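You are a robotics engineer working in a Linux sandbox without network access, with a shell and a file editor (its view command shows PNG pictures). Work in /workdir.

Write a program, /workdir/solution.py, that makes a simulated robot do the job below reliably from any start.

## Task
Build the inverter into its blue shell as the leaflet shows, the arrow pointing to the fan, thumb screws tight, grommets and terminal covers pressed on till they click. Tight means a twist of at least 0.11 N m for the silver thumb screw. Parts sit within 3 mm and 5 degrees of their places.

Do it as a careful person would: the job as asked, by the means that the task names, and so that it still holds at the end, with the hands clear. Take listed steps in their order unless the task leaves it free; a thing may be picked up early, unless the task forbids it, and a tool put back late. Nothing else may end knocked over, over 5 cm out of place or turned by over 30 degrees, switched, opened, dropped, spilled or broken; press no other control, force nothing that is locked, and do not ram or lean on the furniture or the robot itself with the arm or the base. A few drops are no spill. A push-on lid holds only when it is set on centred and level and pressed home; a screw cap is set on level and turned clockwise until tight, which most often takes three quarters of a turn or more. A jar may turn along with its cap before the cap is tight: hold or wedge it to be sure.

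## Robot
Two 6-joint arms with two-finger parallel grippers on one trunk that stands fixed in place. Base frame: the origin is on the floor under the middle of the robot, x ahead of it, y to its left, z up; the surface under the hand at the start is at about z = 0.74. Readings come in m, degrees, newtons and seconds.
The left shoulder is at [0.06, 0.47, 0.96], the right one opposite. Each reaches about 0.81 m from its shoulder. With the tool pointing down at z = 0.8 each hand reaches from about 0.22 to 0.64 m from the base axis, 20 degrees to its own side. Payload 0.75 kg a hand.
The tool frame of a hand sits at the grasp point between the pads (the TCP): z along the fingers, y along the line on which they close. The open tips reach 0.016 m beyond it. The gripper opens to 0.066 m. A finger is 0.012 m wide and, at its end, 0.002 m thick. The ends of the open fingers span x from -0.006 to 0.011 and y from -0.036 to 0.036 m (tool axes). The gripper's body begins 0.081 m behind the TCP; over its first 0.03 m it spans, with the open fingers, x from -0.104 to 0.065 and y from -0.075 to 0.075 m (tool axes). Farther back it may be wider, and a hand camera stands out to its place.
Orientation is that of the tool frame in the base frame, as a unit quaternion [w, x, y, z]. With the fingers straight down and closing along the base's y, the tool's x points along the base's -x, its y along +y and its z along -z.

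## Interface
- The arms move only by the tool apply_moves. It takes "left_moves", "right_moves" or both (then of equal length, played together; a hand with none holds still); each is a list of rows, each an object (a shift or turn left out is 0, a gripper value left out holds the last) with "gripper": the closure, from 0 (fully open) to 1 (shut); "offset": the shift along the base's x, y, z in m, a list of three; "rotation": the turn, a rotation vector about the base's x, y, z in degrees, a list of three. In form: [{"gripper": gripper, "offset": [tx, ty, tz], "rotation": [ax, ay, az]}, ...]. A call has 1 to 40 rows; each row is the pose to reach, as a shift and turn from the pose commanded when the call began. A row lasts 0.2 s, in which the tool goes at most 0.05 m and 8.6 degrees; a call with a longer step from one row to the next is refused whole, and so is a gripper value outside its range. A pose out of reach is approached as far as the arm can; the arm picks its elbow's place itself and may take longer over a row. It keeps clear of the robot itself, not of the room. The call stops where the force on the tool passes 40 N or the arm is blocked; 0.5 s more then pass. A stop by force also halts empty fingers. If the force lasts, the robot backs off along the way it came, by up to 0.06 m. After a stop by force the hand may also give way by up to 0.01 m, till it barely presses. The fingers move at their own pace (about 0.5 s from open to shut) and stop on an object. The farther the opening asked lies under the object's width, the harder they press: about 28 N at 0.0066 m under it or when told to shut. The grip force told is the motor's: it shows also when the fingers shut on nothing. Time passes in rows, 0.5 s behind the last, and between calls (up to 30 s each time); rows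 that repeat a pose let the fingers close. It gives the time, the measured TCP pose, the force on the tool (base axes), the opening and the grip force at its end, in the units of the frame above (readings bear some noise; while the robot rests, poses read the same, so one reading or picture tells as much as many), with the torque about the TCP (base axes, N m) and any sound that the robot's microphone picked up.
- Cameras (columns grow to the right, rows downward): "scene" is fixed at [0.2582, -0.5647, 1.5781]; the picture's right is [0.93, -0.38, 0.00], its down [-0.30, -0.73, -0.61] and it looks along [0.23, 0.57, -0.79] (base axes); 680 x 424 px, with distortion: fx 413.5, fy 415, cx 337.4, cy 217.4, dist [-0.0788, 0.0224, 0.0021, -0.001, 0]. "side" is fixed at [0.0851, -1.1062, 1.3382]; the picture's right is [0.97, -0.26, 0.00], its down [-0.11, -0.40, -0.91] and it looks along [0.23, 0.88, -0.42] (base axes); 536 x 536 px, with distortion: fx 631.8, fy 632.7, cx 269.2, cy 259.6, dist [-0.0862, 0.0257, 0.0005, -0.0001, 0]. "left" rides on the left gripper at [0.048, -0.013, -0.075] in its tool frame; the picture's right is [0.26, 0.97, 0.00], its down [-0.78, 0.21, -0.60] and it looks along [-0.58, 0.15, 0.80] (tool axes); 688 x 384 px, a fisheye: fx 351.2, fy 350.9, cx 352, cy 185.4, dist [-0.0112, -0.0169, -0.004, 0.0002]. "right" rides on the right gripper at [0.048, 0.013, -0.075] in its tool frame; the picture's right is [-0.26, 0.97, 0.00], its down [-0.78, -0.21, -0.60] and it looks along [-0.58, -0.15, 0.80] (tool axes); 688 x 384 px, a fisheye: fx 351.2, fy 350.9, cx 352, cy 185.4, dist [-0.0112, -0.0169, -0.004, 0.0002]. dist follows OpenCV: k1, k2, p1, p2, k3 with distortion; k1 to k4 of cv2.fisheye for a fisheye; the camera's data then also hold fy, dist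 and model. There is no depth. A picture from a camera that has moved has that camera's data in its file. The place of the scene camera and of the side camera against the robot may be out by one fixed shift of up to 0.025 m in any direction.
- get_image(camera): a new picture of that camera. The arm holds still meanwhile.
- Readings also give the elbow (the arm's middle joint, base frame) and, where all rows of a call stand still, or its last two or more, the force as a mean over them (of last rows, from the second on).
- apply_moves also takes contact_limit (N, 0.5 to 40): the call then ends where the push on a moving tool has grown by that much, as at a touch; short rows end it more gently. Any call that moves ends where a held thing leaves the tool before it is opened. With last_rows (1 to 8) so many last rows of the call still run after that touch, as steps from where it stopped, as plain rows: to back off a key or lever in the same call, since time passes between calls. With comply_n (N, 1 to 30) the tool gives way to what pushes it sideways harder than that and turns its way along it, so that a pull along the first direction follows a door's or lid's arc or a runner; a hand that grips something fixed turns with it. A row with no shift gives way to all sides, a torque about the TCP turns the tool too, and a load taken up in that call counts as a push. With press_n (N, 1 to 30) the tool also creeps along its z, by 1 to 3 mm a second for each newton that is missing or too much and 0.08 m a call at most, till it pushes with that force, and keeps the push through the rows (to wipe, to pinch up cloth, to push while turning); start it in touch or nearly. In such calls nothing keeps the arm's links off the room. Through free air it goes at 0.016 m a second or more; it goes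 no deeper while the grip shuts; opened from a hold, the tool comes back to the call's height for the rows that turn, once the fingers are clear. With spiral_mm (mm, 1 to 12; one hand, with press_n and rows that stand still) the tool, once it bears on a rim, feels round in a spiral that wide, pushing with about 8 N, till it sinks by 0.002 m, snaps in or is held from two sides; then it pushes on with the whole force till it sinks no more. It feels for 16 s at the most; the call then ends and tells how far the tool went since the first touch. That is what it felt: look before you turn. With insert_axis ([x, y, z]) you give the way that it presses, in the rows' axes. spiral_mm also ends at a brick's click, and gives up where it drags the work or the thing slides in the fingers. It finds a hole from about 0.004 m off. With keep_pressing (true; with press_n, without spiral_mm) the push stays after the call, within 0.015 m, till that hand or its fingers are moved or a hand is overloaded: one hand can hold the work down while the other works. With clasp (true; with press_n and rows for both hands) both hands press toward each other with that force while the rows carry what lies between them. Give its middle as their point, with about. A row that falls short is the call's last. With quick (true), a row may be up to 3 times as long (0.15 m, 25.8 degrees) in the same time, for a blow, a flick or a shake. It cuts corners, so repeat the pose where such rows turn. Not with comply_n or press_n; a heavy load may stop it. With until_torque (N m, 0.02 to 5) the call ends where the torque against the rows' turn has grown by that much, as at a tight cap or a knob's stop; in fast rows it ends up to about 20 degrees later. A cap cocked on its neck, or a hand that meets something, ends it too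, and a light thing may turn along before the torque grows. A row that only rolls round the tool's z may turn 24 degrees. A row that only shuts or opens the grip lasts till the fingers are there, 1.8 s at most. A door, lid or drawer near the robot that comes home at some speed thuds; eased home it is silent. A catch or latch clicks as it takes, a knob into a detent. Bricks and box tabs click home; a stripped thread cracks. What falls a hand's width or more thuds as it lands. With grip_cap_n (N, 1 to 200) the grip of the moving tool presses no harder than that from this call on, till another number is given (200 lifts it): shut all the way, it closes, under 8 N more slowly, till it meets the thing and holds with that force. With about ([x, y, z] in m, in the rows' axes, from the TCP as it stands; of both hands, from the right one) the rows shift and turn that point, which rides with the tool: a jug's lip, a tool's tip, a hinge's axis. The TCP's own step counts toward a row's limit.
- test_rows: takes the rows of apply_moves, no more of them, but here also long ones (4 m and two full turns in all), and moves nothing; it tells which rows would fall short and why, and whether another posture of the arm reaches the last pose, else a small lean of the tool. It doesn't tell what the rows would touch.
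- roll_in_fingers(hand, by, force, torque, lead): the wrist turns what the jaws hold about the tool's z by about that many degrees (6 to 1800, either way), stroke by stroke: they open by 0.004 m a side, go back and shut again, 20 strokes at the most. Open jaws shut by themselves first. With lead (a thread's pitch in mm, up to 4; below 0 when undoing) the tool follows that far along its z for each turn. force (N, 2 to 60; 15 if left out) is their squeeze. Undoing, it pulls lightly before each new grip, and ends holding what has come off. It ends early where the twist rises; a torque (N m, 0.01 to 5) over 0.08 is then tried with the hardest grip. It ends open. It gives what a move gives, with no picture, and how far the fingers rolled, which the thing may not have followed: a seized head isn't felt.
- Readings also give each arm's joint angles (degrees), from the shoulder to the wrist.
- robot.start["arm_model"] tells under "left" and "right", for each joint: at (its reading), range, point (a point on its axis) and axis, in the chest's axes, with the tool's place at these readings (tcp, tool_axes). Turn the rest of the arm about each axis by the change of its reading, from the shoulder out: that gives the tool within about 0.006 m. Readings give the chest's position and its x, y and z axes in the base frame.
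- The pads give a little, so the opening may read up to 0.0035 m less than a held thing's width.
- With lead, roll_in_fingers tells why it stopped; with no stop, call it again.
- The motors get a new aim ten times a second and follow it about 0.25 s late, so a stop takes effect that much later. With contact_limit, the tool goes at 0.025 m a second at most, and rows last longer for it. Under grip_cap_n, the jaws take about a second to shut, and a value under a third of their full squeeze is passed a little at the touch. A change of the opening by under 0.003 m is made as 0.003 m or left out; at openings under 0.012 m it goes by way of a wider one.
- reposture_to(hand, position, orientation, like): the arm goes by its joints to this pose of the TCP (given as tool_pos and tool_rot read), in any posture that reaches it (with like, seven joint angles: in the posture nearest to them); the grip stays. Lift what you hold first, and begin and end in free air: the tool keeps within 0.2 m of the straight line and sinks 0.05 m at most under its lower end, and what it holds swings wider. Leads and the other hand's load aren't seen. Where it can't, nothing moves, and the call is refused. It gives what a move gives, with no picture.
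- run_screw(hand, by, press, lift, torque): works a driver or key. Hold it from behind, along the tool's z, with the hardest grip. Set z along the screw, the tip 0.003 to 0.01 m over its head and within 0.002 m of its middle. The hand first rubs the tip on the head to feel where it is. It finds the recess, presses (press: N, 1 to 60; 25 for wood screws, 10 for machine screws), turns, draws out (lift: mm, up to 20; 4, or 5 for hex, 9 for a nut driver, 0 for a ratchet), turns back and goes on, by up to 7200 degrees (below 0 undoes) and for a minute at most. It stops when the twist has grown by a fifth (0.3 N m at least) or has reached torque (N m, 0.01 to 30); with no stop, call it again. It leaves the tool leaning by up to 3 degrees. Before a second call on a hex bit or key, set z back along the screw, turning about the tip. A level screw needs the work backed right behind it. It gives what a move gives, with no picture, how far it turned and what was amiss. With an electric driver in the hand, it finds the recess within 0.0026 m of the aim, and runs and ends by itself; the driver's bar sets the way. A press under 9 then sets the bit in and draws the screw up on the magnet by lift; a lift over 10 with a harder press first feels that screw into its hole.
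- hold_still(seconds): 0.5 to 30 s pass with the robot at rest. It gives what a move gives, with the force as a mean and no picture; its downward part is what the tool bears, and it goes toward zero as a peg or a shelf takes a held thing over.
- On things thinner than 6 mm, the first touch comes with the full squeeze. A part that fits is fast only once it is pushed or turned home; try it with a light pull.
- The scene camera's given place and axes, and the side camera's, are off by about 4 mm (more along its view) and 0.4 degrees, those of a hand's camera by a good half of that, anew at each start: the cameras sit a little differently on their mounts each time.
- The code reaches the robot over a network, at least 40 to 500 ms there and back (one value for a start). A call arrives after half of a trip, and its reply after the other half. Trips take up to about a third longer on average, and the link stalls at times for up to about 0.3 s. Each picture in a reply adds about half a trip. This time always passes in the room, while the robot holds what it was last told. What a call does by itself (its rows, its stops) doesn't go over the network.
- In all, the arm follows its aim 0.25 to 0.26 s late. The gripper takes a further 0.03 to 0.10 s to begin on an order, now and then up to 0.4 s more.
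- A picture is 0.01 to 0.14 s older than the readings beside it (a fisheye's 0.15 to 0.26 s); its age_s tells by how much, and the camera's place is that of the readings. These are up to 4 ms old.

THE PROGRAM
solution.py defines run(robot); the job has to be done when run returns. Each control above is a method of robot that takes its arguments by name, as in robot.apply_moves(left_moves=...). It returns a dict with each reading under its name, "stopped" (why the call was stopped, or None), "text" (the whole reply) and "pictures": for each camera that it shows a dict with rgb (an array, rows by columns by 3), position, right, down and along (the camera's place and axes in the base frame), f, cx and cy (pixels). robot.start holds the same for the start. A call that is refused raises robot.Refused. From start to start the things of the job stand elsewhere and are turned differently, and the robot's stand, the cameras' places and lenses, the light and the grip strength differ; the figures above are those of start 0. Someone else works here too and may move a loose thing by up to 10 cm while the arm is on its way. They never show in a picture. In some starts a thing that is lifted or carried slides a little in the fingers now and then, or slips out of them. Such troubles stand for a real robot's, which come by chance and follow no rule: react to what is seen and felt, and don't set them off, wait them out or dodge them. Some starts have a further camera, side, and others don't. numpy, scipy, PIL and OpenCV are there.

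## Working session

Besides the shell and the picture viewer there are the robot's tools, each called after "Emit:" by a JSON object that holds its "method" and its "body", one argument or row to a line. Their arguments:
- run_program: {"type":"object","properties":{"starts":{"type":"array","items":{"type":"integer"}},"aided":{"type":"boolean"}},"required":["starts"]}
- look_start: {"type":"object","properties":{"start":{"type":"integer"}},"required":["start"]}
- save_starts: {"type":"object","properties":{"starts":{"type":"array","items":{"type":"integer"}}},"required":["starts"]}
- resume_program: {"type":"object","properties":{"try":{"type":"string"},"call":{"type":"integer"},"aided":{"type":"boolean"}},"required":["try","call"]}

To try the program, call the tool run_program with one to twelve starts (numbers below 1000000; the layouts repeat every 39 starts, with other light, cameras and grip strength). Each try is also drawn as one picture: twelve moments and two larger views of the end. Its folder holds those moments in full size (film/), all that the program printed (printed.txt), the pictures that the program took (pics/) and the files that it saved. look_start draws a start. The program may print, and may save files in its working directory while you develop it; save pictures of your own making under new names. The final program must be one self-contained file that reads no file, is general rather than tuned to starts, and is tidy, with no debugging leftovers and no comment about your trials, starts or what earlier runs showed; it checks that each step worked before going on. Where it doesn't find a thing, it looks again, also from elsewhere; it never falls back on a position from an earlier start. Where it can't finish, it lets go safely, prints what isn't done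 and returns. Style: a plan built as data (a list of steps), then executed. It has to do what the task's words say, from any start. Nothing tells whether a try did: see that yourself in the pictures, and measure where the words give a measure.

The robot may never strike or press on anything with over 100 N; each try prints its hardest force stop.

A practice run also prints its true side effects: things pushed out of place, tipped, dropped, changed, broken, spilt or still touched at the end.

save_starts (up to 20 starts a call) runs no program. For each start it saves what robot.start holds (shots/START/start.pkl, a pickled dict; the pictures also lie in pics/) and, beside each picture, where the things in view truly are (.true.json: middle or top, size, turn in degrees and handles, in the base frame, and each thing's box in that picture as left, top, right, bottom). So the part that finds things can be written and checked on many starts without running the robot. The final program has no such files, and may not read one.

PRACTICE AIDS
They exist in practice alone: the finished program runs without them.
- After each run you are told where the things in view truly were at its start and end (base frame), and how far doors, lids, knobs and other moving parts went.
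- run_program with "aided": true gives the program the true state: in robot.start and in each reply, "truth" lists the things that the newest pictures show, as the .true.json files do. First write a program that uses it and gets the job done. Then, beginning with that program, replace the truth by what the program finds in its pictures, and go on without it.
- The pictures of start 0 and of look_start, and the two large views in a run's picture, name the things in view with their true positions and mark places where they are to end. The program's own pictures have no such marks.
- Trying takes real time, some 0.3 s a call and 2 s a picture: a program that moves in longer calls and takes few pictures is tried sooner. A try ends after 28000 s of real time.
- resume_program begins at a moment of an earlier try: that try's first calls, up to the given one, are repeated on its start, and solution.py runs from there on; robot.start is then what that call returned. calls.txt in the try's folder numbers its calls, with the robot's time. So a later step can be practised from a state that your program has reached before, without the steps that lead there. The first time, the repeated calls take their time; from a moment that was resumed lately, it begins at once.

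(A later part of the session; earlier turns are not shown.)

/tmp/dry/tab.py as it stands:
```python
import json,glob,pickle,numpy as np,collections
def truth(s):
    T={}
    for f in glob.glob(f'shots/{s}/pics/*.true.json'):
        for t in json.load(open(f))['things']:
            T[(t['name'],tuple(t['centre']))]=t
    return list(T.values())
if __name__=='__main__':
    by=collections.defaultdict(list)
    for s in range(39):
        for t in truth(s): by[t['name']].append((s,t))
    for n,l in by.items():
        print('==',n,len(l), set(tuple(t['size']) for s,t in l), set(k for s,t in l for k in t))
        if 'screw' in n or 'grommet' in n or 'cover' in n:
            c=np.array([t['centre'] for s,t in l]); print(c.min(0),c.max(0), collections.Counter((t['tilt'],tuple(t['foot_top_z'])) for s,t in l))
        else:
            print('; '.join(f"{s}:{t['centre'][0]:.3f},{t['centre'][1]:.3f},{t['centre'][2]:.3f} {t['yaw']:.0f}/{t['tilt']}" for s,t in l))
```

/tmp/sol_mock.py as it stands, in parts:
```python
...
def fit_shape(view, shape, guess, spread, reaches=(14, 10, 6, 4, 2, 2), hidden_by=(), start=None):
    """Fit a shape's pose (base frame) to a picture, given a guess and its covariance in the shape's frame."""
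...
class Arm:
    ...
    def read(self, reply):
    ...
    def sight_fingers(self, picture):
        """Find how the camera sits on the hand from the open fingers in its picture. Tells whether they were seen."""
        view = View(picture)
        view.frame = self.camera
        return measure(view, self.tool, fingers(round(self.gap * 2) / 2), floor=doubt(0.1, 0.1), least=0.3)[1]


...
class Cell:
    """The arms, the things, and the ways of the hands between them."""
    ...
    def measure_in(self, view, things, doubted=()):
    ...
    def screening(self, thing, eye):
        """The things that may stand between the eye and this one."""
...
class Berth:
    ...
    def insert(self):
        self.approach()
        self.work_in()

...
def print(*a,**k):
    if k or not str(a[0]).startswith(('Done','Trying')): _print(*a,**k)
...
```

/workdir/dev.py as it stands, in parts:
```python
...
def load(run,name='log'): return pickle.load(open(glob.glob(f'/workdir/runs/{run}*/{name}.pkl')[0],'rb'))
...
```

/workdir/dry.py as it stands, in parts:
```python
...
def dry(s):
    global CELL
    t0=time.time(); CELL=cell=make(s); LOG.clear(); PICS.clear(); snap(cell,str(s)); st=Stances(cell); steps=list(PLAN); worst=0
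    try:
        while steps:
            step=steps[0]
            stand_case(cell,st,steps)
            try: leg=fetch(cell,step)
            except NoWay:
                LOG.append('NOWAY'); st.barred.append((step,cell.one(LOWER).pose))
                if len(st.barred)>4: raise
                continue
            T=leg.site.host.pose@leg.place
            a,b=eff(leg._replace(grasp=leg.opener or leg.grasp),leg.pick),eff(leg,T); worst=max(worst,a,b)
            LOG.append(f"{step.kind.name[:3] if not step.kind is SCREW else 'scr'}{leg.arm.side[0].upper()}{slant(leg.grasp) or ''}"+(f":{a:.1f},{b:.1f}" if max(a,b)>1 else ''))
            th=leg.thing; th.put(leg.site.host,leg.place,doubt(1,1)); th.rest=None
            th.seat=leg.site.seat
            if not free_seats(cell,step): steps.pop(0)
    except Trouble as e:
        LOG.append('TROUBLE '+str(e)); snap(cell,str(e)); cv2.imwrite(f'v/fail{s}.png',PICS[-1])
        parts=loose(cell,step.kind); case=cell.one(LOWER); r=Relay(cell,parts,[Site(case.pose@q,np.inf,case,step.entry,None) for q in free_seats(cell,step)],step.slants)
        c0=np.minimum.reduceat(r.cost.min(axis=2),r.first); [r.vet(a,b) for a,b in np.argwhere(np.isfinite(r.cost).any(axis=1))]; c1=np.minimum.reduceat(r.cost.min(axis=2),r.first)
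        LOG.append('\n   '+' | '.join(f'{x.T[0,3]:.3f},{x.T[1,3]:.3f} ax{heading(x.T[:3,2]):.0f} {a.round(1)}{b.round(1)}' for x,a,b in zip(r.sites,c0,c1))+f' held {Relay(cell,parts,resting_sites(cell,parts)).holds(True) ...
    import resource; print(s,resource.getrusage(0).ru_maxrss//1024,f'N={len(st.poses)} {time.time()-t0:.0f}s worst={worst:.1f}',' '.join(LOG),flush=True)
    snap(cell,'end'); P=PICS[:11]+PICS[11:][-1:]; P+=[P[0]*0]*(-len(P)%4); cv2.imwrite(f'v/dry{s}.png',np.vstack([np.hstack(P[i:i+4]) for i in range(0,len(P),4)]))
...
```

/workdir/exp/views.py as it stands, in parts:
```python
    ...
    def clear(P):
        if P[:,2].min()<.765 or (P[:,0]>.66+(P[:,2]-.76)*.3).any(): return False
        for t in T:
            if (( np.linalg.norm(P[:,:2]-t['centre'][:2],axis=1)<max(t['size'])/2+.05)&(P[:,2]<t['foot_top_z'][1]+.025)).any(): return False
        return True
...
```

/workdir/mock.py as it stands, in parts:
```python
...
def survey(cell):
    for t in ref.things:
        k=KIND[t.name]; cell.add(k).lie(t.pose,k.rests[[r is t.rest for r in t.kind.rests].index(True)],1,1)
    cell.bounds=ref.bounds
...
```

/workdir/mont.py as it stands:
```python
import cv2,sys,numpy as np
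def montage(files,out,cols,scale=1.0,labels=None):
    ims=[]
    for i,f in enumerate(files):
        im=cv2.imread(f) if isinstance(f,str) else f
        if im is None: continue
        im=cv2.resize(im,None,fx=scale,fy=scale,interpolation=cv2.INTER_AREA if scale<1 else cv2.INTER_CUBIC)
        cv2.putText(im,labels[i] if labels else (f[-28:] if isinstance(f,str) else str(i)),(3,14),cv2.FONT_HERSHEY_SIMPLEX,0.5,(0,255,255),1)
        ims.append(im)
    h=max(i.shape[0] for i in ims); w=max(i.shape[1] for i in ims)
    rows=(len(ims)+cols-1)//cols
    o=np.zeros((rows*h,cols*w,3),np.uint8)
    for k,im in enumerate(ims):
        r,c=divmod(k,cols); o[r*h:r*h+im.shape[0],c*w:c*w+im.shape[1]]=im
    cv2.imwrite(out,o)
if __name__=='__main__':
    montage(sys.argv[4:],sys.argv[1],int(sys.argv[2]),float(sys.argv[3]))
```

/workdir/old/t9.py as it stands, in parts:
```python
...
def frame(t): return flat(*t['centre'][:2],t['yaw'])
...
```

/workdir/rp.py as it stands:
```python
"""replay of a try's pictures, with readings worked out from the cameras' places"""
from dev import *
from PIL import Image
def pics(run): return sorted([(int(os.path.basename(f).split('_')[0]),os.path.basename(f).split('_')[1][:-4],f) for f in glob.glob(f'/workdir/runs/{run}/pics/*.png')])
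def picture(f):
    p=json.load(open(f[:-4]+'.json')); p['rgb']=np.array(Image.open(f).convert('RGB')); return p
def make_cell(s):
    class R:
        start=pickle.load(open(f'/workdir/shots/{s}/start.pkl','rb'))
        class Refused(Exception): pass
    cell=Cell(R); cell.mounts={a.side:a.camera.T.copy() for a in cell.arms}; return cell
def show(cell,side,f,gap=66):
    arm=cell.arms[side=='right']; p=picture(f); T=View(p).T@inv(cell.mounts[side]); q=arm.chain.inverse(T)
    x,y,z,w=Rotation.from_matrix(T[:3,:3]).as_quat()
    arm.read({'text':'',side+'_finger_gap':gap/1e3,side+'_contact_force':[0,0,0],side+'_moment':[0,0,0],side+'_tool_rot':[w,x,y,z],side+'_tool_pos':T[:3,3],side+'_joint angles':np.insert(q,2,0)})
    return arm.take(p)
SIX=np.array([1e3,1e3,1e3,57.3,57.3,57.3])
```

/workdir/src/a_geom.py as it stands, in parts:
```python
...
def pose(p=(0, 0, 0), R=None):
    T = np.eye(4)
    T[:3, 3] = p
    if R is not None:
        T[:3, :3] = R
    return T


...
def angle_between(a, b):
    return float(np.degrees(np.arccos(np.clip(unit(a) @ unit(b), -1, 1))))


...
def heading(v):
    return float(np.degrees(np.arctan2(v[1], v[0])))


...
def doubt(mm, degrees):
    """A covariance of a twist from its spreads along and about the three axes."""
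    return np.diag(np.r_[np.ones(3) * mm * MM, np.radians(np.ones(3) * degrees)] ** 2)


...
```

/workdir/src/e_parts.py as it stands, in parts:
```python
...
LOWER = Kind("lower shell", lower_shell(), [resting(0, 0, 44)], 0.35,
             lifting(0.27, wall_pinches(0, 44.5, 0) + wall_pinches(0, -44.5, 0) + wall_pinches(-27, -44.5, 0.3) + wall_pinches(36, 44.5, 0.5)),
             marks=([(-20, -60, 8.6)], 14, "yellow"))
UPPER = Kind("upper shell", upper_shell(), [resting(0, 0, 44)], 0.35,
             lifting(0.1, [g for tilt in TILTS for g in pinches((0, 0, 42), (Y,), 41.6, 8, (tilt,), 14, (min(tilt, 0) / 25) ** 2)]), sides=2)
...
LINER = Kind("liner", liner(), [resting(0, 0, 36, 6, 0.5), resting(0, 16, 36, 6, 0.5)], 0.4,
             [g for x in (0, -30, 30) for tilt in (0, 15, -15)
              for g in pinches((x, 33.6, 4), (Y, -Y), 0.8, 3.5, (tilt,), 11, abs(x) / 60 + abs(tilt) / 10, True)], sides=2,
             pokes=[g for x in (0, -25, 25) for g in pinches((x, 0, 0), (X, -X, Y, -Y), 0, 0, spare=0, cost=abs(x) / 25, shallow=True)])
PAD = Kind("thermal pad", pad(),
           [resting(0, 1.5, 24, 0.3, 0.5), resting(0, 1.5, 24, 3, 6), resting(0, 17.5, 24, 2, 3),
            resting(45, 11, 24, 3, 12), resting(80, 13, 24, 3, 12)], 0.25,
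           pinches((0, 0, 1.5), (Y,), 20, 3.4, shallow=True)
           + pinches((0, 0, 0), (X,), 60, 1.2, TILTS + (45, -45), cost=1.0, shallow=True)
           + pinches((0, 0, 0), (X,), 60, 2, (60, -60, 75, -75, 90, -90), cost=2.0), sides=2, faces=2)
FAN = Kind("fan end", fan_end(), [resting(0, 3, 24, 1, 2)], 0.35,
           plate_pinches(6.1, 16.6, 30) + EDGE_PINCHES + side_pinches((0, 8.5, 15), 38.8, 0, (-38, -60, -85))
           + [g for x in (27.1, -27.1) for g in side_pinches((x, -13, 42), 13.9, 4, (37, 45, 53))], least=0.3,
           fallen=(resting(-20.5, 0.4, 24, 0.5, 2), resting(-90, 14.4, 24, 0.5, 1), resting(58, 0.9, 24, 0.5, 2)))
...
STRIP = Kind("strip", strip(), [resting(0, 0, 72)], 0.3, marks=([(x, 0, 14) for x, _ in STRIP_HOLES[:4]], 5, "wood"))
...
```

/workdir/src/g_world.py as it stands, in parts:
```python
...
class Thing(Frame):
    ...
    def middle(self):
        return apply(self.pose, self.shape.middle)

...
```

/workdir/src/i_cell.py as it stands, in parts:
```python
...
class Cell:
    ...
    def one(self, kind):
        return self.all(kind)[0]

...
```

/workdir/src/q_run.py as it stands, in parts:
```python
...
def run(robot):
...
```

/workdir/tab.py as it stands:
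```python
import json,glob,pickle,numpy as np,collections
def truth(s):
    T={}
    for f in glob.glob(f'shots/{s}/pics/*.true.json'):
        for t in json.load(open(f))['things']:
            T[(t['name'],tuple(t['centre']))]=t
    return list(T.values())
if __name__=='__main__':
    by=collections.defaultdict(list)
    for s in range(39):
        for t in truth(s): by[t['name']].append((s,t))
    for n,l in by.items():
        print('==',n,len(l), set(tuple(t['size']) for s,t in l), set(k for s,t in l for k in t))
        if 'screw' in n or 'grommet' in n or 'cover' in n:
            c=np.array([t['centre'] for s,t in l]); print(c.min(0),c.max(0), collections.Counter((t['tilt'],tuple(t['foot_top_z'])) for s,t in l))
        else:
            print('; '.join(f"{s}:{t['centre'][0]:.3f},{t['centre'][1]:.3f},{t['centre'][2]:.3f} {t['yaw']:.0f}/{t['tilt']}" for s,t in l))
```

```bash
cd /workdir && cat > q4.py <<'E'
from rp import *
import dev
from tab import truth
S=int(sys.argv[1]); run=f'061_start{S}'
cell=make_cell(S); P=[p for p in pics(run) if p[0]>0]; it=iter(P)
for a in cell.arms: a.sight_fingers(cell.robot.start['pictures'][a.side])
def state(): return ' | '.join(f'{a.side[0]} {a.joints.offset.round(1)} sd{np.sqrt(np.diag(cell.belief.P)[a.joints.slot]).round(1)}' for a in cell.arms)
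def look_at(self,target,distance,*doubted,unlike=None,arms=None):
    n,side,f=next(it); v=show(self,side,f); v.n=n; self.measure_in(v,self.things,doubted)
    print(n,side,'target',np.round(target,3),'off',round(angle_between(np.subtract(target,v.T[:3,3]),v.T[:3,2])),{t.name[:8]:round(x.cover,2) for t,x in v.fits.items()},'MISS',{t.name[:8]:round(x.cover,2) for t,x in v.missed.items()}); return v
Cell.look_at=look_at
old=Cell.measure_in
def mi(self,view,things,doubted=()):
    old(self,view,things,doubted)
    if sys._getframe(1).f_code.co_name=='revisit': print('  rev',view.n,{t.name[:8]:round(x.cover,2) for t,x in view.fits.items()},'MISS',{t.name[:8]:round(x.cover,2) for t,x in view.missed.items()},'\n      ',state())
Cell.measure_in=mi
survey(cell); print(state())
for t in cell.things: print(t.name,'lost' if t.lost else (t.middle.round(3),round(heading(t.pose[:3,0]))))
print(next(it)); print(cell.bounds[0][1] if 0 else '')
E
time python q4.py 6011 2>&1 | cut -c1-250
```

```text
5 left target [0.28 0.46 0.74] off 10 {} MISS {}
7 left target [0.28 0.26 0.74] off 11 {} MISS {}
10 left target [0.28 0.06 0.74] off 10 {} MISS {}
12 left target [0.47 0.06 0.74] off 10 {} MISS {}
15 left target [0.47 0.26 0.74] off 10 {} MISS {}
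17 left target [0.47 0.46 0.74] off 10 {} MISS {}
20 left target [0.65 0.4  0.74] off 9 {} MISS {}
22 left target [0.65 0.22 0.74] off 10 {} MISS {}
25 left target [0.63 0.04 0.74] off 9 {} MISS {}
29 right target [ 0.28 -0.46  0.74] off 10 {} MISS {}
31 right target [ 0.28 -0.26  0.74] off 10 {} MISS {}
34 right target [ 0.28 -0.06  0.74] off 10 {} MISS {}
36 right target [ 0.47 -0.06  0.74] off 11 {} MISS {}
39 right target [ 0.47 -0.26  0.74] off 11 {} MISS {}
41 right target [ 0.47 -0.46  0.74] off 11 {} MISS {}
44 right target [ 0.65 -0.4   0.74] off 10 {} MISS {}
46 right target [ 0.65 -0.22  0.74] off 10 {} MISS {}
49 right target [ 0.63 -0.04  0.74] off 10 {} MISS {}
  rev 5 {'liner': 0.89} MISS {} 
       l [-0.6 -0.2 -0.6 -1.8 -1.   1.8] sd[0.9 0.5 0.6 1.5 1.  1.7] | r [-0. -0. -0. -0. -0.  0.] sd[1.  0.5 0.7 2.5 1.2 2.5]
  rev 7 {'lower sh': 0.76, 'liner': 0.81} MISS {} 
       l [ 0.   0.1 -0.3  0.2 -1.4  5.3] sd[0.6 0.3 0.4 0.4 0.5 0.7] | r [-0. -0. -0. -0. -0.  0.] sd[1.  0.5 0.7 2.5 1.2 2.5]
  rev 10 {'lower sh': 0.91} MISS {'upper sh': 0.0, 'liner': 0.0} 
       l [ 0.2  0.2 -0.3  0.3 -1.6  5.9] sd[0.6 0.3 0.4 0.3 0.4 0.5] | r [-0. -0. -0. -0. -0.  0.] sd[1.  0.5 0.7 2.5 1.2 2.5]
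  rev 12 {'lower sh': 0.91, 'liner': 0.87} MISS {'upper sh': 0.0} 
       l [ 0.3  0.2 -0.3  0.3 -1.6  6. ] sd[0.6 0.2 0.4 0.3 0.4 0.4] | r [-0. -0. -0. -0. -0.  0.] sd[1.  0.5 0.7 2.5 1.2 2.5]
  rev 15 {'lower sh': 0.86, 'liner': 0.6} MISS {} 
       l [ 0.3  0.2 -0.2  0.3 -1.7  6. ] sd[0.5 0.2 0.4 0.3 0.4 0.3] | r [-0. -0. -0. -0. -0.  0.] sd[1.  0.5 0.7 2.5 1.2 2.5]
  rev 17 {'liner': 0.88} MISS {'lower sh': 0.0} 
       l [ 0.3  0.2 -0.3  0.3 -1.7  6. ] sd[0.5 0.2 0.3 0.2 0.3 0.3] | r [-0. -0. -0. -0. -0.  0.] sd[1.  0.5 0.7 2.5 1.2 2.5]
  rev 20 {} MISS {'lower sh': 0.0, 'liner': 0.0} 
       l [ 0.3  0.2 -0.3  0.3 -1.7  6. ] sd[0.5 0.2 0.3 0.2 0.3 0.3] | r [-0. -0. -0. -0. -0.  0.] sd[1.  0.5 0.7 2.5 1.2 2.5]
  rev 22 {'liner': 0.92} MISS {'lower sh': 0.0} 
       l [ 0.3  0.2 -0.3  0.2 -1.6  6. ] sd[0.5 0.2 0.3 0.2 0.3 0.3] | r [-0. -0. -0. -0. -0.  0.] sd[1.  0.5 0.7 2.5 1.2 2.5]
  rev 25 {'lower sh': 0.86} MISS {'liner': 0.0} 
       l [ 0.3  0.2 -0.2  0.2 -1.7  6.1] sd[0.5 0.2 0.3 0.2 0.3 0.3] | r [-0. -0. -0. -0. -0.  0.] sd[1.  0.5 0.7 2.5 1.2 2.5]
  rev 29 {'upper sh': 0.9} MISS {} 
       l [ 0.3  0.2 -0.2  0.2 -1.7  6.1] sd[0.5 0.2 0.3 0.2 0.3 0.3] | r [-0.3  0.2  0.2  3.   0.4 -1. ] sd[0.9 0.4 0.5 0.8 0.5 1.7]
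  rev 31 {'upper sh': 0.95} MISS {} 
       l [ 0.3  0.2 -0.2  0.2 -1.7  6.1] sd[0.5 0.2 0.3 0.2 0.3 0.3] | r [-0.5 -0.2  0.4  2.3  1.3 -1.8] sd[0.8 0.3 0.4 0.3 0.4 0.5]
  rev 34 {'lower sh': 0.47, 'upper sh': 0.87} MISS {} 
       l [ 0.5  0.2 -0.1  0.3 -1.8  6.1] sd[0.2 0.2 0.3 0.2 0.3 0.3] | r [-0.5 -0.4  0.6  2.7  1.3 -2.1] sd[0.2 0.2 0.3 0.3 0.3 0.4]
  rev 36 {'upper sh': 0.9} MISS {'lower sh': 0.35} 
       l [ 0.5  0.2 -0.1  0.3 -1.8  6.1] sd[0.2 0.2 0.3 0.2 0.3 0.3] | r [-0.4 -0.3  0.5  2.7  1.3 -2. ] sd[0.2 0.2 0.3 0.2 0.3 0.3]
  rev 39 {'upper sh': 0.9} MISS {'lower sh': 0.0} 
       l [ 0.5  0.2 -0.1  0.3 -1.9  6.1] sd[0.2 0.2 0.3 0.2 0.3 0.3] | r [-0.3 -0.3  0.5  2.6  1.3 -2. ] sd[0.2 0.2 0.3 0.2 0.3 0.3]
  rev 41 {'upper sh': 0.94} MISS {} 
       l [ 0.4  0.2 -0.1  0.3 -1.9  6.1] sd[0.2 0.2 0.3 0.2 0.3 0.3] | r [-0.4 -0.3  0.5  2.5  1.3 -2. ] sd[0.2 0.2 0.3 0.2 0.3 0.3]
  rev 44 {} MISS {} 
       l [ 0.4  0.2 -0.1  0.3 -1.9  6.1] sd[0.2 0.2 0.3 0.2 0.3 0.3] | r [-0.4 -0.3  0.5  2.5  1.3 -2. ] sd[0.2 0.2 0.3 0.2 0.3 0.3]
  rev 46 {} MISS {'lower sh': 0.0, 'upper sh': 0.0} 
       l [ 0.4  0.2 -0.1  0.3 -1.9  6.1] sd[0.2 0.2 0.3 0.2 0.3 0.3] | r [-0.4 -0.3  0.5  2.5  1.3 -2. ] sd[0.2 0.2 0.3 0.2 0.3 0.3]
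  rev 49 {} MISS {'lower sh': 0.15, 'upper sh': 0.0} 
       l [ 0.4  0.2 -0.1  0.3 -1.9  6.1] sd[0.2 0.2 0.3 0.2 0.3 0.3] | r [-0.4 -0.3  0.5  2.5  1.3 -2. ] sd[0.2 0.2 0.3 0.2 0.3 0.3]
  rev 5 {'circuit ': 0.41, 'stand': 0.87} MISS {} 
       l [ 0.5  0.2 -0.1  0.3 -1.9  6.1] sd[0.2 0.2 0.3 0.2 0.3 0.3] | r [-0.4 -0.3  0.5  2.5  1.3 -2. ] sd[0.2 0.2 0.3 0.2 0.3 0.3]
  rev 7 {'strip': 0.87, 'circuit ': 0.55, 'stand': 0.95} MISS {} 
       l [ 0.5  0.2 -0.2  0.3 -1.9  6.1] sd[0.2 0.2 0.3 0.2 0.3 0.3] | r [-0.4 -0.3  0.5  2.5  1.3 -2. ] sd[0.2 0.2 0.3 0.2 0.3 0.3]
  rev 10 {'strip': 0.98, 'circuit ': 0.74} MISS {} 
       l [ 0.5  0.2 -0.2  0.2 -1.8  6.2] sd[0.2 0.2 0.3 0.2 0.3 0.2] | r [-0.4 -0.3  0.5  2.5  1.3 -2. ] sd[0.2 0.2 0.3 0.2 0.3 0.3]
  rev 12 {'strip': 0.97, 'stand': 1.0} MISS {'circuit ': 0.0, 'fan end': 0.0} 
       l [ 0.5  0.2 -0.2  0.2 -1.8  6.2] sd[0.2 0.2 0.3 0.2 0.2 0.2] | r [-0.4 -0.3  0.5  2.5  1.3 -2. ] sd[0.2 0.2 0.3 0.2 0.3 0.3]
  rev 15 {'circuit ': 0.74, 'stand': 0.99} MISS {'strip': 0.0} 
       l [ 0.5  0.2 -0.2  0.2 -1.9  6.2] sd[0.2 0.2 0.3 0.2 0.2 0.2] | r [-0.4 -0.3  0.5  2.5  1.3 -2. ] sd[0.2 0.2 0.3 0.2 0.3 0.3]
  rev 17 {'circuit ': 0.56} MISS {'stand': 0.0} 
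       l [ 0.5  0.2 -0.2  0.2 -1.9  6.2] sd[0.2 0.1 0.2 0.2 0.2 0.2] | r [-0.4 -0.3  0.5  2.5  1.3 -2. ] sd[0.2 0.2 0.3 0.2 0.3 0.3]
  rev 20 {} MISS {'stand': 0.0} 
       l [ 0.5  0.2 -0.2  0.2 -1.9  6.2] sd[0.2 0.1 0.2 0.2 0.2 0.2] | r [-0.4 -0.3  0.5  2.5  1.3 -2. ] sd[0.2 0.2 0.3 0.2 0.3 0.3]
  rev 22 {'stand': 1.0} MISS {'circuit ': 0.0} 
       l [ 0.5  0.2 -0.2  0.3 -1.9  6.2] sd[0.2 0.1 0.2 0.2 0.2 0.2] | r [-0.4 -0.3  0.5  2.5  1.3 -2. ] sd[0.2 0.2 0.3 0.2 0.3 0.3]
  rev 25 {} MISS {'strip': 0.0, 'stand': 0.0, 'rack': 0.0, 'fan end': 0.0} 
       l [ 0.5  0.2 -0.2  0.3 -1.9  6.2] sd[0.2 0.1 0.2 0.2 0.2 0.2] | r [-0.4 -0.3  0.5  2.5  1.3 -2. ] sd[0.2 0.2 0.3 0.2 0.3 0.3]
  rev 29 {} MISS {} 
       l [ 0.5  0.2 -0.2  0.3 -1.9  6.2] sd[0.2 0.1 0.2 0.2 0.2 0.2] | r [-0.4 -0.3  0.5  2.5  1.3 -2. ] sd[0.2 0.2 0.3 0.2 0.3 0.3]
  rev 31 {'rack': 1.0, 'fan end': 0.32} MISS {'strip': 0.17, 'outlet e': 0.0} 
       l [ 0.5  0.2 -0.2  0.3 -1.9  6.2] sd[0.1 0.1 0.2 0.2 0.2 0.2] | r [-0.4 -0.3  0.5  2.5  1.3 -2. ] sd[0.2 0.2 0.3 0.2 0.3 0.3]
  rev 34 {'rack': 1.0} MISS {'strip': 0.12, 'fan end': 0.0} 
       l [ 0.5  0.2 -0.2  0.3 -1.9  6.2] sd[0.1 0.1 0.2 0.2 0.2 0.2] | r [-0.4 -0.3  0.5  2.6  1.3 -2. ] sd[0.2 0.2 0.3 0.2 0.3 0.3]
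  rev 36 {'rack': 0.64, 'fan end': 0.76} MISS {'strip': 0.24, 'outlet e': 0.0} 
       l [ 0.5  0.2 -0.2  0.3 -1.9  6.2] sd[0.1 0.1 0.2 0.2 0.2 0.2] | r [-0.4 -0.3  0.5  2.5  1.4 -2.1] sd[0.2 0.2 0.3 0.2 0.3 0.3]
  rev 39 {'rack': 0.61, 'fan end': 0.74, 'outlet e': 0.75} MISS {'strip': 0.0} 
       l [ 0.5  0.2 -0.2  0.3 -1.9  6.2] sd[0.1 0.1 0.2 0.2 0.2 0.2] | r [-0.4 -0.3  0.5  2.5  1.3 -2.1] sd[0.1 0.2 0.3 0.2 0.3 0.3]
  rev 41 {} MISS {'rack': 0.0, 'fan end': 0.0, 'outlet e': 0.0} 
       l [ 0.5  0.2 -0.2  0.3 -1.9  6.2] sd[0.1 0.1 0.2 0.2 0.2 0.2] | r [-0.4 -0.3  0.5  2.5  1.3 -2.1] sd[0.1 0.2 0.3 0.2 0.3 0.3]
  rev 44 {} MISS {'rack': 0.0, 'fan end': 0.0, 'outlet e': 0.0} 
       l [ 0.5  0.2 -0.2  0.3 -1.9  6.2] sd[0.1 0.1 0.2 0.2 0.2 0.2] | r [-0.4 -0.3  0.5  2.5  1.3 -2.1] sd[0.1 0.2 0.3 0.2 0.3 0.3]
  rev 46 {'rack': 0.65, 'fan end': 0.76, 'outlet e': 0.43} MISS {} 
       l [ 0.5  0.2 -0.2  0.3 -1.9  6.2] sd[0.1 0.1 0.2 0.2 0.2 0.2] | r [-0.4 -0.3  0.4  2.5  1.4 -2. ] sd[0.1 0.2 0.3 0.2 0.3 0.2]
  rev 49 {} MISS {'strip': 0.0, 'rack': 0.0, 'fan end': 0.0, 'outlet e': 0.0} 
       l [ 0.5  0.2 -0.2  0.3 -1.9  6.2] sd[0.1 0.1 0.2 0.2 0.2 0.2] | r [-0.4 -0.3  0.4  2.5  1.4 -2. ] sd[0.1 0.2 0.3 0.2 0.3 0.2]
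53 left target [0.55 0.29 0.75] off 11 {'circuit ': 0.49, 'liner': 0.77, 'stand': 1.0} MISS {'lower sh': 0.0}
56 left target [0.55 0.29 0.75] off 10 {'lower sh': 0.87, 'circuit ': 0.44, 'liner': 0.48, 'stand': 0.73} MISS {}
60 right target [ 0.53 -0.12  0.75] off 10 {'upper sh': 0.97, 'rack': 0.87, 'fan end': 0.82} MISS {'lower sh': 0.0, 'strip': 0.0, 'outlet e': 0.23}
63 right target [ 0.54 -0.4   0.75] off 10 {'upper sh': 0.93} MISS {'rack': 0.0, 'fan end': 0.0, 'outlet e': 0.0}
67 left target [0.34 0.29 0.75] off 10 {'lower sh': 0.75, 'circuit ': 0.59, 'liner': 0.56, 'stand': 1.0, 'thermal ': 0.9} MISS {'strip': 0.0}
69 left target [0.32 0.2  0.75] off 10 {'lower sh': 0.81, 'strip': 0.96, 'circuit ': 0.59, 'liner': 0.66, 'stand': 0.84} MISS {'thermal ': 0.0, 'grommet': 0.0}
72 left target [ 0.37 -0.11  0.75] off 37 {'lower sh': 0.9, 'strip': 0.97} MISS {'upper sh': 0.04, 'circuit ': 0.0, 'liner': 0.0, 'stand': 0.0, 'rack': 0.0, 'fan end': 0.0, 'red cove': 0.0, 'grommet': 0.0}
74 left target [ 0.37 -0.11  0.75] off 10 {'lower sh': 1.0, 'strip': 0.88} MISS {'upper sh': 0.06, 'rack': 0.0, 'fan end': 0.0, 'outlet e': 0.0, 'red cove': 0.07}
78 right target [ 0.32 -0.01  0.75] off 62 {'lower sh': 0.92, 'upper sh': 0.89, 'rack': 0.9, 'fan end': 0.61, 'red cove': 0.97} MISS {'strip': 0.0, 'outlet e': 0.0, 'grommet': 0.0}
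81 right target [ 0.32 -0.01  0.75] off 70 {'upper sh': 0.95, 'rack': 0.49, 'outlet e': 0.54, 'red cove': 0.93} MISS {'lower sh': 0.0, 'strip': 0.0, 'fan end': 0.0, 'black co': 0.0, 'grommet': 0.0}
83 right target [0.52 0.34 0.75] off 76 {'upper sh': 0.95, 'rack': 0.67, 'fan end': 0.89, 'red cove': 0.97} MISS {'lower sh': 0.0, 'strip': 0.0, 'outlet e': 0.05, 'black co': 0.0, 'grommet': 0.06}
86 right target [0.52 0.34 0.75] off 68 {'lower sh': 0.47} MISS {'strip': 0.08, 'upper sh': 0.0, 'circuit ': 0.0, 'liner': 0.01, 'stand': 0.0, 'rack': 0.0, 'fan end': 0.0, 'red cove': 0.0, 'grommet': 0.0}
88 right target [ 0.32 -0.01  0.76] off 4 {'upper sh': 0.7} MISS {'lower sh': 0.27, 'strip': 0.11, 'rack': 0.0, 'fan end': 0.0, 'grommet': 0.0}
90 right target [ 0.47 -0.1   0.75] off 36 {'lower sh': 0.41, 'upper sh': 0.57, 'grommet': 0.78} MISS {'strip': 0.1, 'liner': 0.0, 'grommet': 0.06}
93 right target [ 0.41 -0.24  0.75] off 63 {'lower sh': 0.49} MISS {'strip': 0.05, 'upper sh': 0.0, 'circuit ': 0.0, 'liner': 0.02, 'stand': 0.0, 'fan end': 0.0, 'red cove': 0.0, 'thumb sc': 0.0, 'grommet': 0.3}
97 left target [ 0.41 -0.24  0.75] off 41 {'lower sh': 0.78, 'strip': 0.87, 'liner': 0.82, 'grommet': 1.0} MISS {'stand': 0.35, 'grommet': 0.0}
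99 left target [ 0.62 -0.19  0.75] off 80 {'circuit ': 0.46, 'liner': 1.0, 'stand': 0.83, 'thermal ': 0.97} MISS {'lower sh': 0.0}
102 left target [ 0.62 -0.19  0.75] off 61 {'strip': 0.91, 'grommet': 0.97} MISS {'lower sh': 0.35, 'upper sh': 0.0, 'rack': 0.0, 'fan end': 0.0, 'red cove': 0.0, 'thumb sc': 0.0, 'grommet': 0.05}
104 left target [0.43 0.37 0.75] off 45 {'strip': 0.83, 'grommet': 0.92} MISS {'lower sh': 0.39, 'rack': 0.0, 'fan end': 0.0, 'red cove': 0.0, 'thumb sc': 0.0, 'grommet': 0.05}
108 left target [0.43 0.37 0.75] off 41 {'lower sh': 0.87, 'strip': 0.96, 'liner': 0.85, 'stand': 1.0} MISS {'thumb sc': 0.0, 'grommet': 0.0}
110 left target [0.33 0.1  0.75] off 7 {'lower sh': 0.87, 'strip': 1.0} MISS {'upper sh': 0.0, 'thumb sc': 0.28, 'grommet': 0.04}
112 left target [0.43 0.34 0.75] off 40 {'lower sh': 0.88, 'strip': 1.0, 'thumb sc': 0.77} MISS {'upper sh': 0.0, 'rack': 0.0, 'fan end': 0.0, 'thumb sc': 0.33, 'grommet': 0.0}
115 left target [0.43 0.34 0.75] off 46 {'strip': 0.77, 'circuit ': 1.0, 'liner': 0.43, 'stand': 0.91, 'thermal ': 0.8, 'grommet': 0.66} MISS {'lower sh': 0.34, 'thumb sc': 0.21}
l [ 0.4  0.2 -0.2  0.3 -1.8  6.2] sd[0.1 0.1 0.2 0.1 0.2 0.2] | r [-0.4 -0.3  0.5  2.6  1.4 -2. ] sd[0.1 0.1 0.2 0.1 0.2 0.2]
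lower shell (array([0.5 , 0.06, 0.77]), 144)
upper shell (array([ 0.3 , -0.26,  0.76]), 96)
liner (array([0.48, 0.29, 0.76]), 89)
circuit board (array([0.34, 0.37, 0.77]), 178)
fan end (array([ 0.51, -0.19,  0.77]), -180)
outlet end (array([ 0.51, -0.26,  0.77]), 0)
rack (array([ 0.51, -0.23,  0.75]), -180)
stand (array([0.52, 0.29, 0.75]), -90)
strip (array([0.31, 0.02, 0.75]), 90)
thermal pad (array([0.55, 0.29, 0.75]), -93)
red cover (array([ 0.53, -0.12,  0.75]), 0)
black cover (array([ 0.54, -0.4 ,  0.75]), 0)
grommet (array([0.34, 0.29, 0.75]), 0)
grommet (array([0.32, 0.2 , 0.75]), 0)
grommet (array([ 0.39, -0.12,  0.75]), 0)
grommet (array([ 0.32, -0.01,  0.76]), 0)
thumb screw (array([ 0.46, -0.1 ,  0.75]), -10)
thumb screw (array([0.34, 0.1 , 0.75]), -3)
thumb screw (array([0.42, 0.34, 0.75]), 0)
thumb screw lost
(117, 'left', '/workdir/runs/061_start6011/pics/117_left.png')

real	0m39.614s
user	0m36.457s
sys	0m1.979s
```

```bash
cd /workdir && sed -n '/^def fit_shape/,/^def [a-z]/p' src/d_fit.py; cat tab.py | head -20 | cut -c1-200; ls -d runs/0[56]* | wc -l; for r in runs/060* runs/059* runs/058*; do echo -n "$(basename $r):$(ls $r/pics | wc -l) "; done; ls runs/060_start285/pics | sort -n | head -8; python - <<'E'
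import pickle,numpy as np,sys
sys.path.insert(0,'/workdir')
from rp import *
for s in (6011,3,17): print({k:(v[:3,3]*1e3).round(2) for k,v in make_cell(s).mounts.items()},make_cell(s).mounts['left'][:3,0])
E
```

```text
def fit_shape(view, shape, guess, spread, reaches=(14, 10, 6, 4, 2, 2), hidden_by=(), start=None):
    """Fit a shape's pose (base frame) to a picture, given a guess and its covariance in the shape's frame."""
    to_camera = inv(view.T)
    hidden_by = [(other, to_camera @ T) for other, T in hidden_by]
    expected = to_camera @ guess
    seen_as = expected if start is None else to_camera @ start
    prior = information = np.linalg.inv(spread)
    cover, seen, round_face = 0, 0, isinstance(shape, Face)
    for reach in reaches:
        edges = (find_rim if round_face else find_edges)(view, shape, seen_as, reach, hidden_by)
        seen = int(edges.bold.sum())
        if (edges.weights > 0).sum() < 6:
            return Fit(view.T @ seen_as, 0.0, seen, spread)
        for scale in (max(0.5, reach / 2), max(0.5, reach / 4), max(0.5, reach / 6)):
            miss, J = edge_misfit(view, seen_as, edges)
            w = edges.weights / (1 + (miss / scale) ** 2) ** 2 / (1 + scale ** 2)
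            information = prior + J.T @ (w[:, None] * J)
            step = np.linalg.solve(information, J.T @ (w * miss) - prior @ twist(inv(expected) @ seen_as))
            seen_as = seen_as @ untwist(step)
        cover = float(((np.abs(miss) < max(1.0 + 0.3 * round_face, reach / 3)) & (edges.weights > 0) & edges.bold).sum()) / max(seen, 1)
    return Fit(view.T @ seen_as, cover, seen, np.linalg.inv(information))


def find_bore(view, hole, expected):
import json,glob,pickle,numpy as np,collections
def truth(s):
    T={}
    for f in glob.glob(f'shots/{s}/pics/*.true.json'):
        for t in json.load(open(f))['things']:
            T[(t['name'],tuple(t['centre']))]=t
    return list(T.values())
if __name__=='__main__':
    by=collections.defaultdict(list)
    for s in range(39):
        for t in truth(s): by[t['name']].append((s,t))
    for n,l in by.items():
        print('==',n,len(l), set(tuple(t['size']) for s,t in l), set(k for s,t in l for k in t))
        if 'screw' in n or 'grommet' in n or 'cover' in n:
            c=np.array([t['centre'] for s,t in l]); print(c.min(0),c.max(0), collections.Counter((t['tilt'],tuple(t['foot_top_z'])) for s,t in l))
        else:
            print('; '.join(f"{s}:{t['centre'][0]:.3f},{t['centre'][1]:.3f},{t['centre'][2]:.3f} {t['yaw']:.0f}/{t['tilt']}" for s,t in l))
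79
060_start285:646 060_start297:756 060_start299:630 060_start300:670 060_start301:606 060_start304:608 060_start307:728 060_start309:684 060_start328:714 060_start330:586 060_start331:650 060_start334:694 059_start273:626 059_start275:644 059_start276:668 059_start279:640 059_start281:610 059_start282:788 059_start284:618 059_start285:1224 059_start286:890 059_start288:678 059_start290:858 059_start294:648 058_start235:614 058_start238:768 058_start239:614 058_start241:654 058_start244:730 058_start248:812 058_start251:1246 058_start254:694 058_start257:644 058_start259:726 058_start263:682 058_start271:1102 000_left.json
000_left.png
000_right.json
000_right.png
000_scene.json
000_scene.png
000_side.json
000_side.png
{'left': array([ 48.6 , -13.47, -75.17]), 'right': array([ 48.13,  12.77, -74.84])} [0.26 0.97 0.  ]
{'left': array([ 48.27, -10.99, -75.51]), 'right': array([ 47.02,  13.06, -75.11])} [ 0.26  0.97 -0.  ]
{'left': array([ 48.28, -14.26, -75.82]), 'right': array([ 48.49,  12.91, -75.07])} [ 0.25  0.97 -0.  ]
```

```bash
cd /workdir && cat > q5.py <<'E'
"""survey of the large things, replayed: errors against the truth"""
from rp import *
import dev
from tab import truth
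def replay(run):
    S=int(run.split('start')[1]); P=pics(run)
    class R:
        start=dict(pickle.load(open('/workdir/shots/3/start.pkl','rb')))
        class Refused(Exception): pass
    cell=Cell(R); cell.mounts={}
    for a in cell.arms:
        p=picture(f'/workdir/runs/{run}/pics/000_{a.side}.png'); cell.mounts[a.side]=a.camera.T.copy(); show(cell,a.side,f'/workdir/runs/{run}/pics/000_{a.side}.png'); a.greys.clear(); a.sight_fingers(p)
    it=iter([p for p in P if p[0]>0]); V=[]
    def look_at(self,target,distance,*doubted,unlike=None,arms=None):
        if len(V)>=18: raise StopIteration
        n,side,f=next(it); v=show(self,side,f); v.n=n; V.append(v); return v
    Cell.look_at=look_at
    t0=time.time()
    try: survey(cell)
    except StopIteration: pass
    T={t['name']:np.array(t['centre']) for t in truth(S%39)}
    e=lambda k,key: ((cell.one(k).middle-[v for n,v in T.items() if key in n][0])[:2]*1e3).round().astype(int)
    both=sum(len({v.arm.side for v in V if t in getattr(v,'all',v.fits)})==2 for t in cell.things)
    covers=[]
    for v in V:
        v.arm.read(v.reply); v.T=v.frame.pose
        for k in (LOWER,STRIP,UPPER):
            t=cell.one(k)
            if not t.lost:
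                f=fit_shape(v,t.shape,t.pose,doubt(2,.5),(6,4,2,2),cell.screening(t,v.T[:3,3]))
                if f.seen>60: covers.append((v.arm.side[0],k.name[0],f.cover))
    m=lambda s,k:round(float(np.median([c for a,b,c in covers if a==s and b==k] or [-1])),2)
    print(run,f'{time.time()-t0:.0f}s','lin',e(LINER,'liner'),'low',e(LOWER,'lower'),'fan',e(FAN,'fan'),'up',e(UPPER,'upper'),'| low',m('l','l'),m('r','l'),'strip',m('l','s'),m('r','s'),'| waists',[round(a.joints.offset[0],1) .item() for a in cell.arms],[t.name for t in cell.things if t.lost and not t.kind.small and t.kind is not PAD],flush=True)
for r in sys.argv[1:]: replay(r)
E
mkdir -p /tmp/oldsrc && cp -r src /tmp/oldsrc/ && time (ls runs | grep 061_ | xargs -P2 -n6 python q5.py) 2>&1 | sort | tee /tmp/before.txt
```

```text
061_start6000 25s lin [-4  1] low [-5  1] fan [-5  2] up [-5  1] | low 0.87 0.85 strip 0.63 0.77 | waists [0.8, -0.7] []
061_start6001 23s lin [ 4 -2] low [ 4 -1] fan [ 2 -2] up [ 2 -1] | low 0.87 0.85 strip 0.98 0.99 | waists [1.1, -1.6] []
061_start6002 24s lin [ 6 -6] low [ 4 -6] fan [ 2 -5] up [ 0 -5] | low 0.79 0.87 strip 0.55 0.63 | waists [-0.1, -0.3] []
061_start6003 24s lin [ 0 -3] low [-3 -2] fan [-4 -2] up [-5 -2] | low 0.87 0.88 strip 0.99 0.84 | waists [1.8, -0.2] []
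061_start6004 22s lin [ 4 -7] low [ 3 -6] fan [ 1 -4] up [ 0 -4] | low 0.87 0.74 strip 0.97 0.98 | waists [-0.0, -0.2] []
061_start6005 23s lin [-1  1] low [0 1] fan [0 1] up [1 0] | low 0.83 0.91 strip 0.53 0.68 | waists [-1.0, 0.6] []
061_start6006 25s lin [-3 -1] low [-4  0] fan [-4  1] up [-4  0] | low 0.79 0.88 strip 0.96 0.99 | waists [0.9, -0.6] []
061_start6007 23s lin [-4  6] low [-3  6] fan [-1  7] up [1 5] | low 0.83 0.84 strip 1.0 0.98 | waists [0.9, -1.1] []
061_start6008 23s lin [-3  3] low [-2  5] fan [0 4] up [1 3] | low 0.84 0.93 strip 0.68 0.7 | waists [0.0, 0.4] []
061_start6009 23s lin [-2  2] low [0 2] fan [2 4] up [6 2] | low 0.9 0.83 strip 0.56 0.73 | waists [-1.3, 1.4] []
061_start6010 22s lin [ 0 -5] low [-3  2] fan [-2 -1] up [ 1 -8] | low 0.86 0.73 strip 0.98 0.98 | waists [0.8, 0.2] []
061_start6011 22s lin [ 5 -8] low [-1 -6] fan [-5 -8] up [-7 -7] | low 0.9 0.88 strip 0.97 0.79 | waists [0.8, -1.6] []
real	2m23.363s
user	4m21.958s
sys	0m13.771s
```

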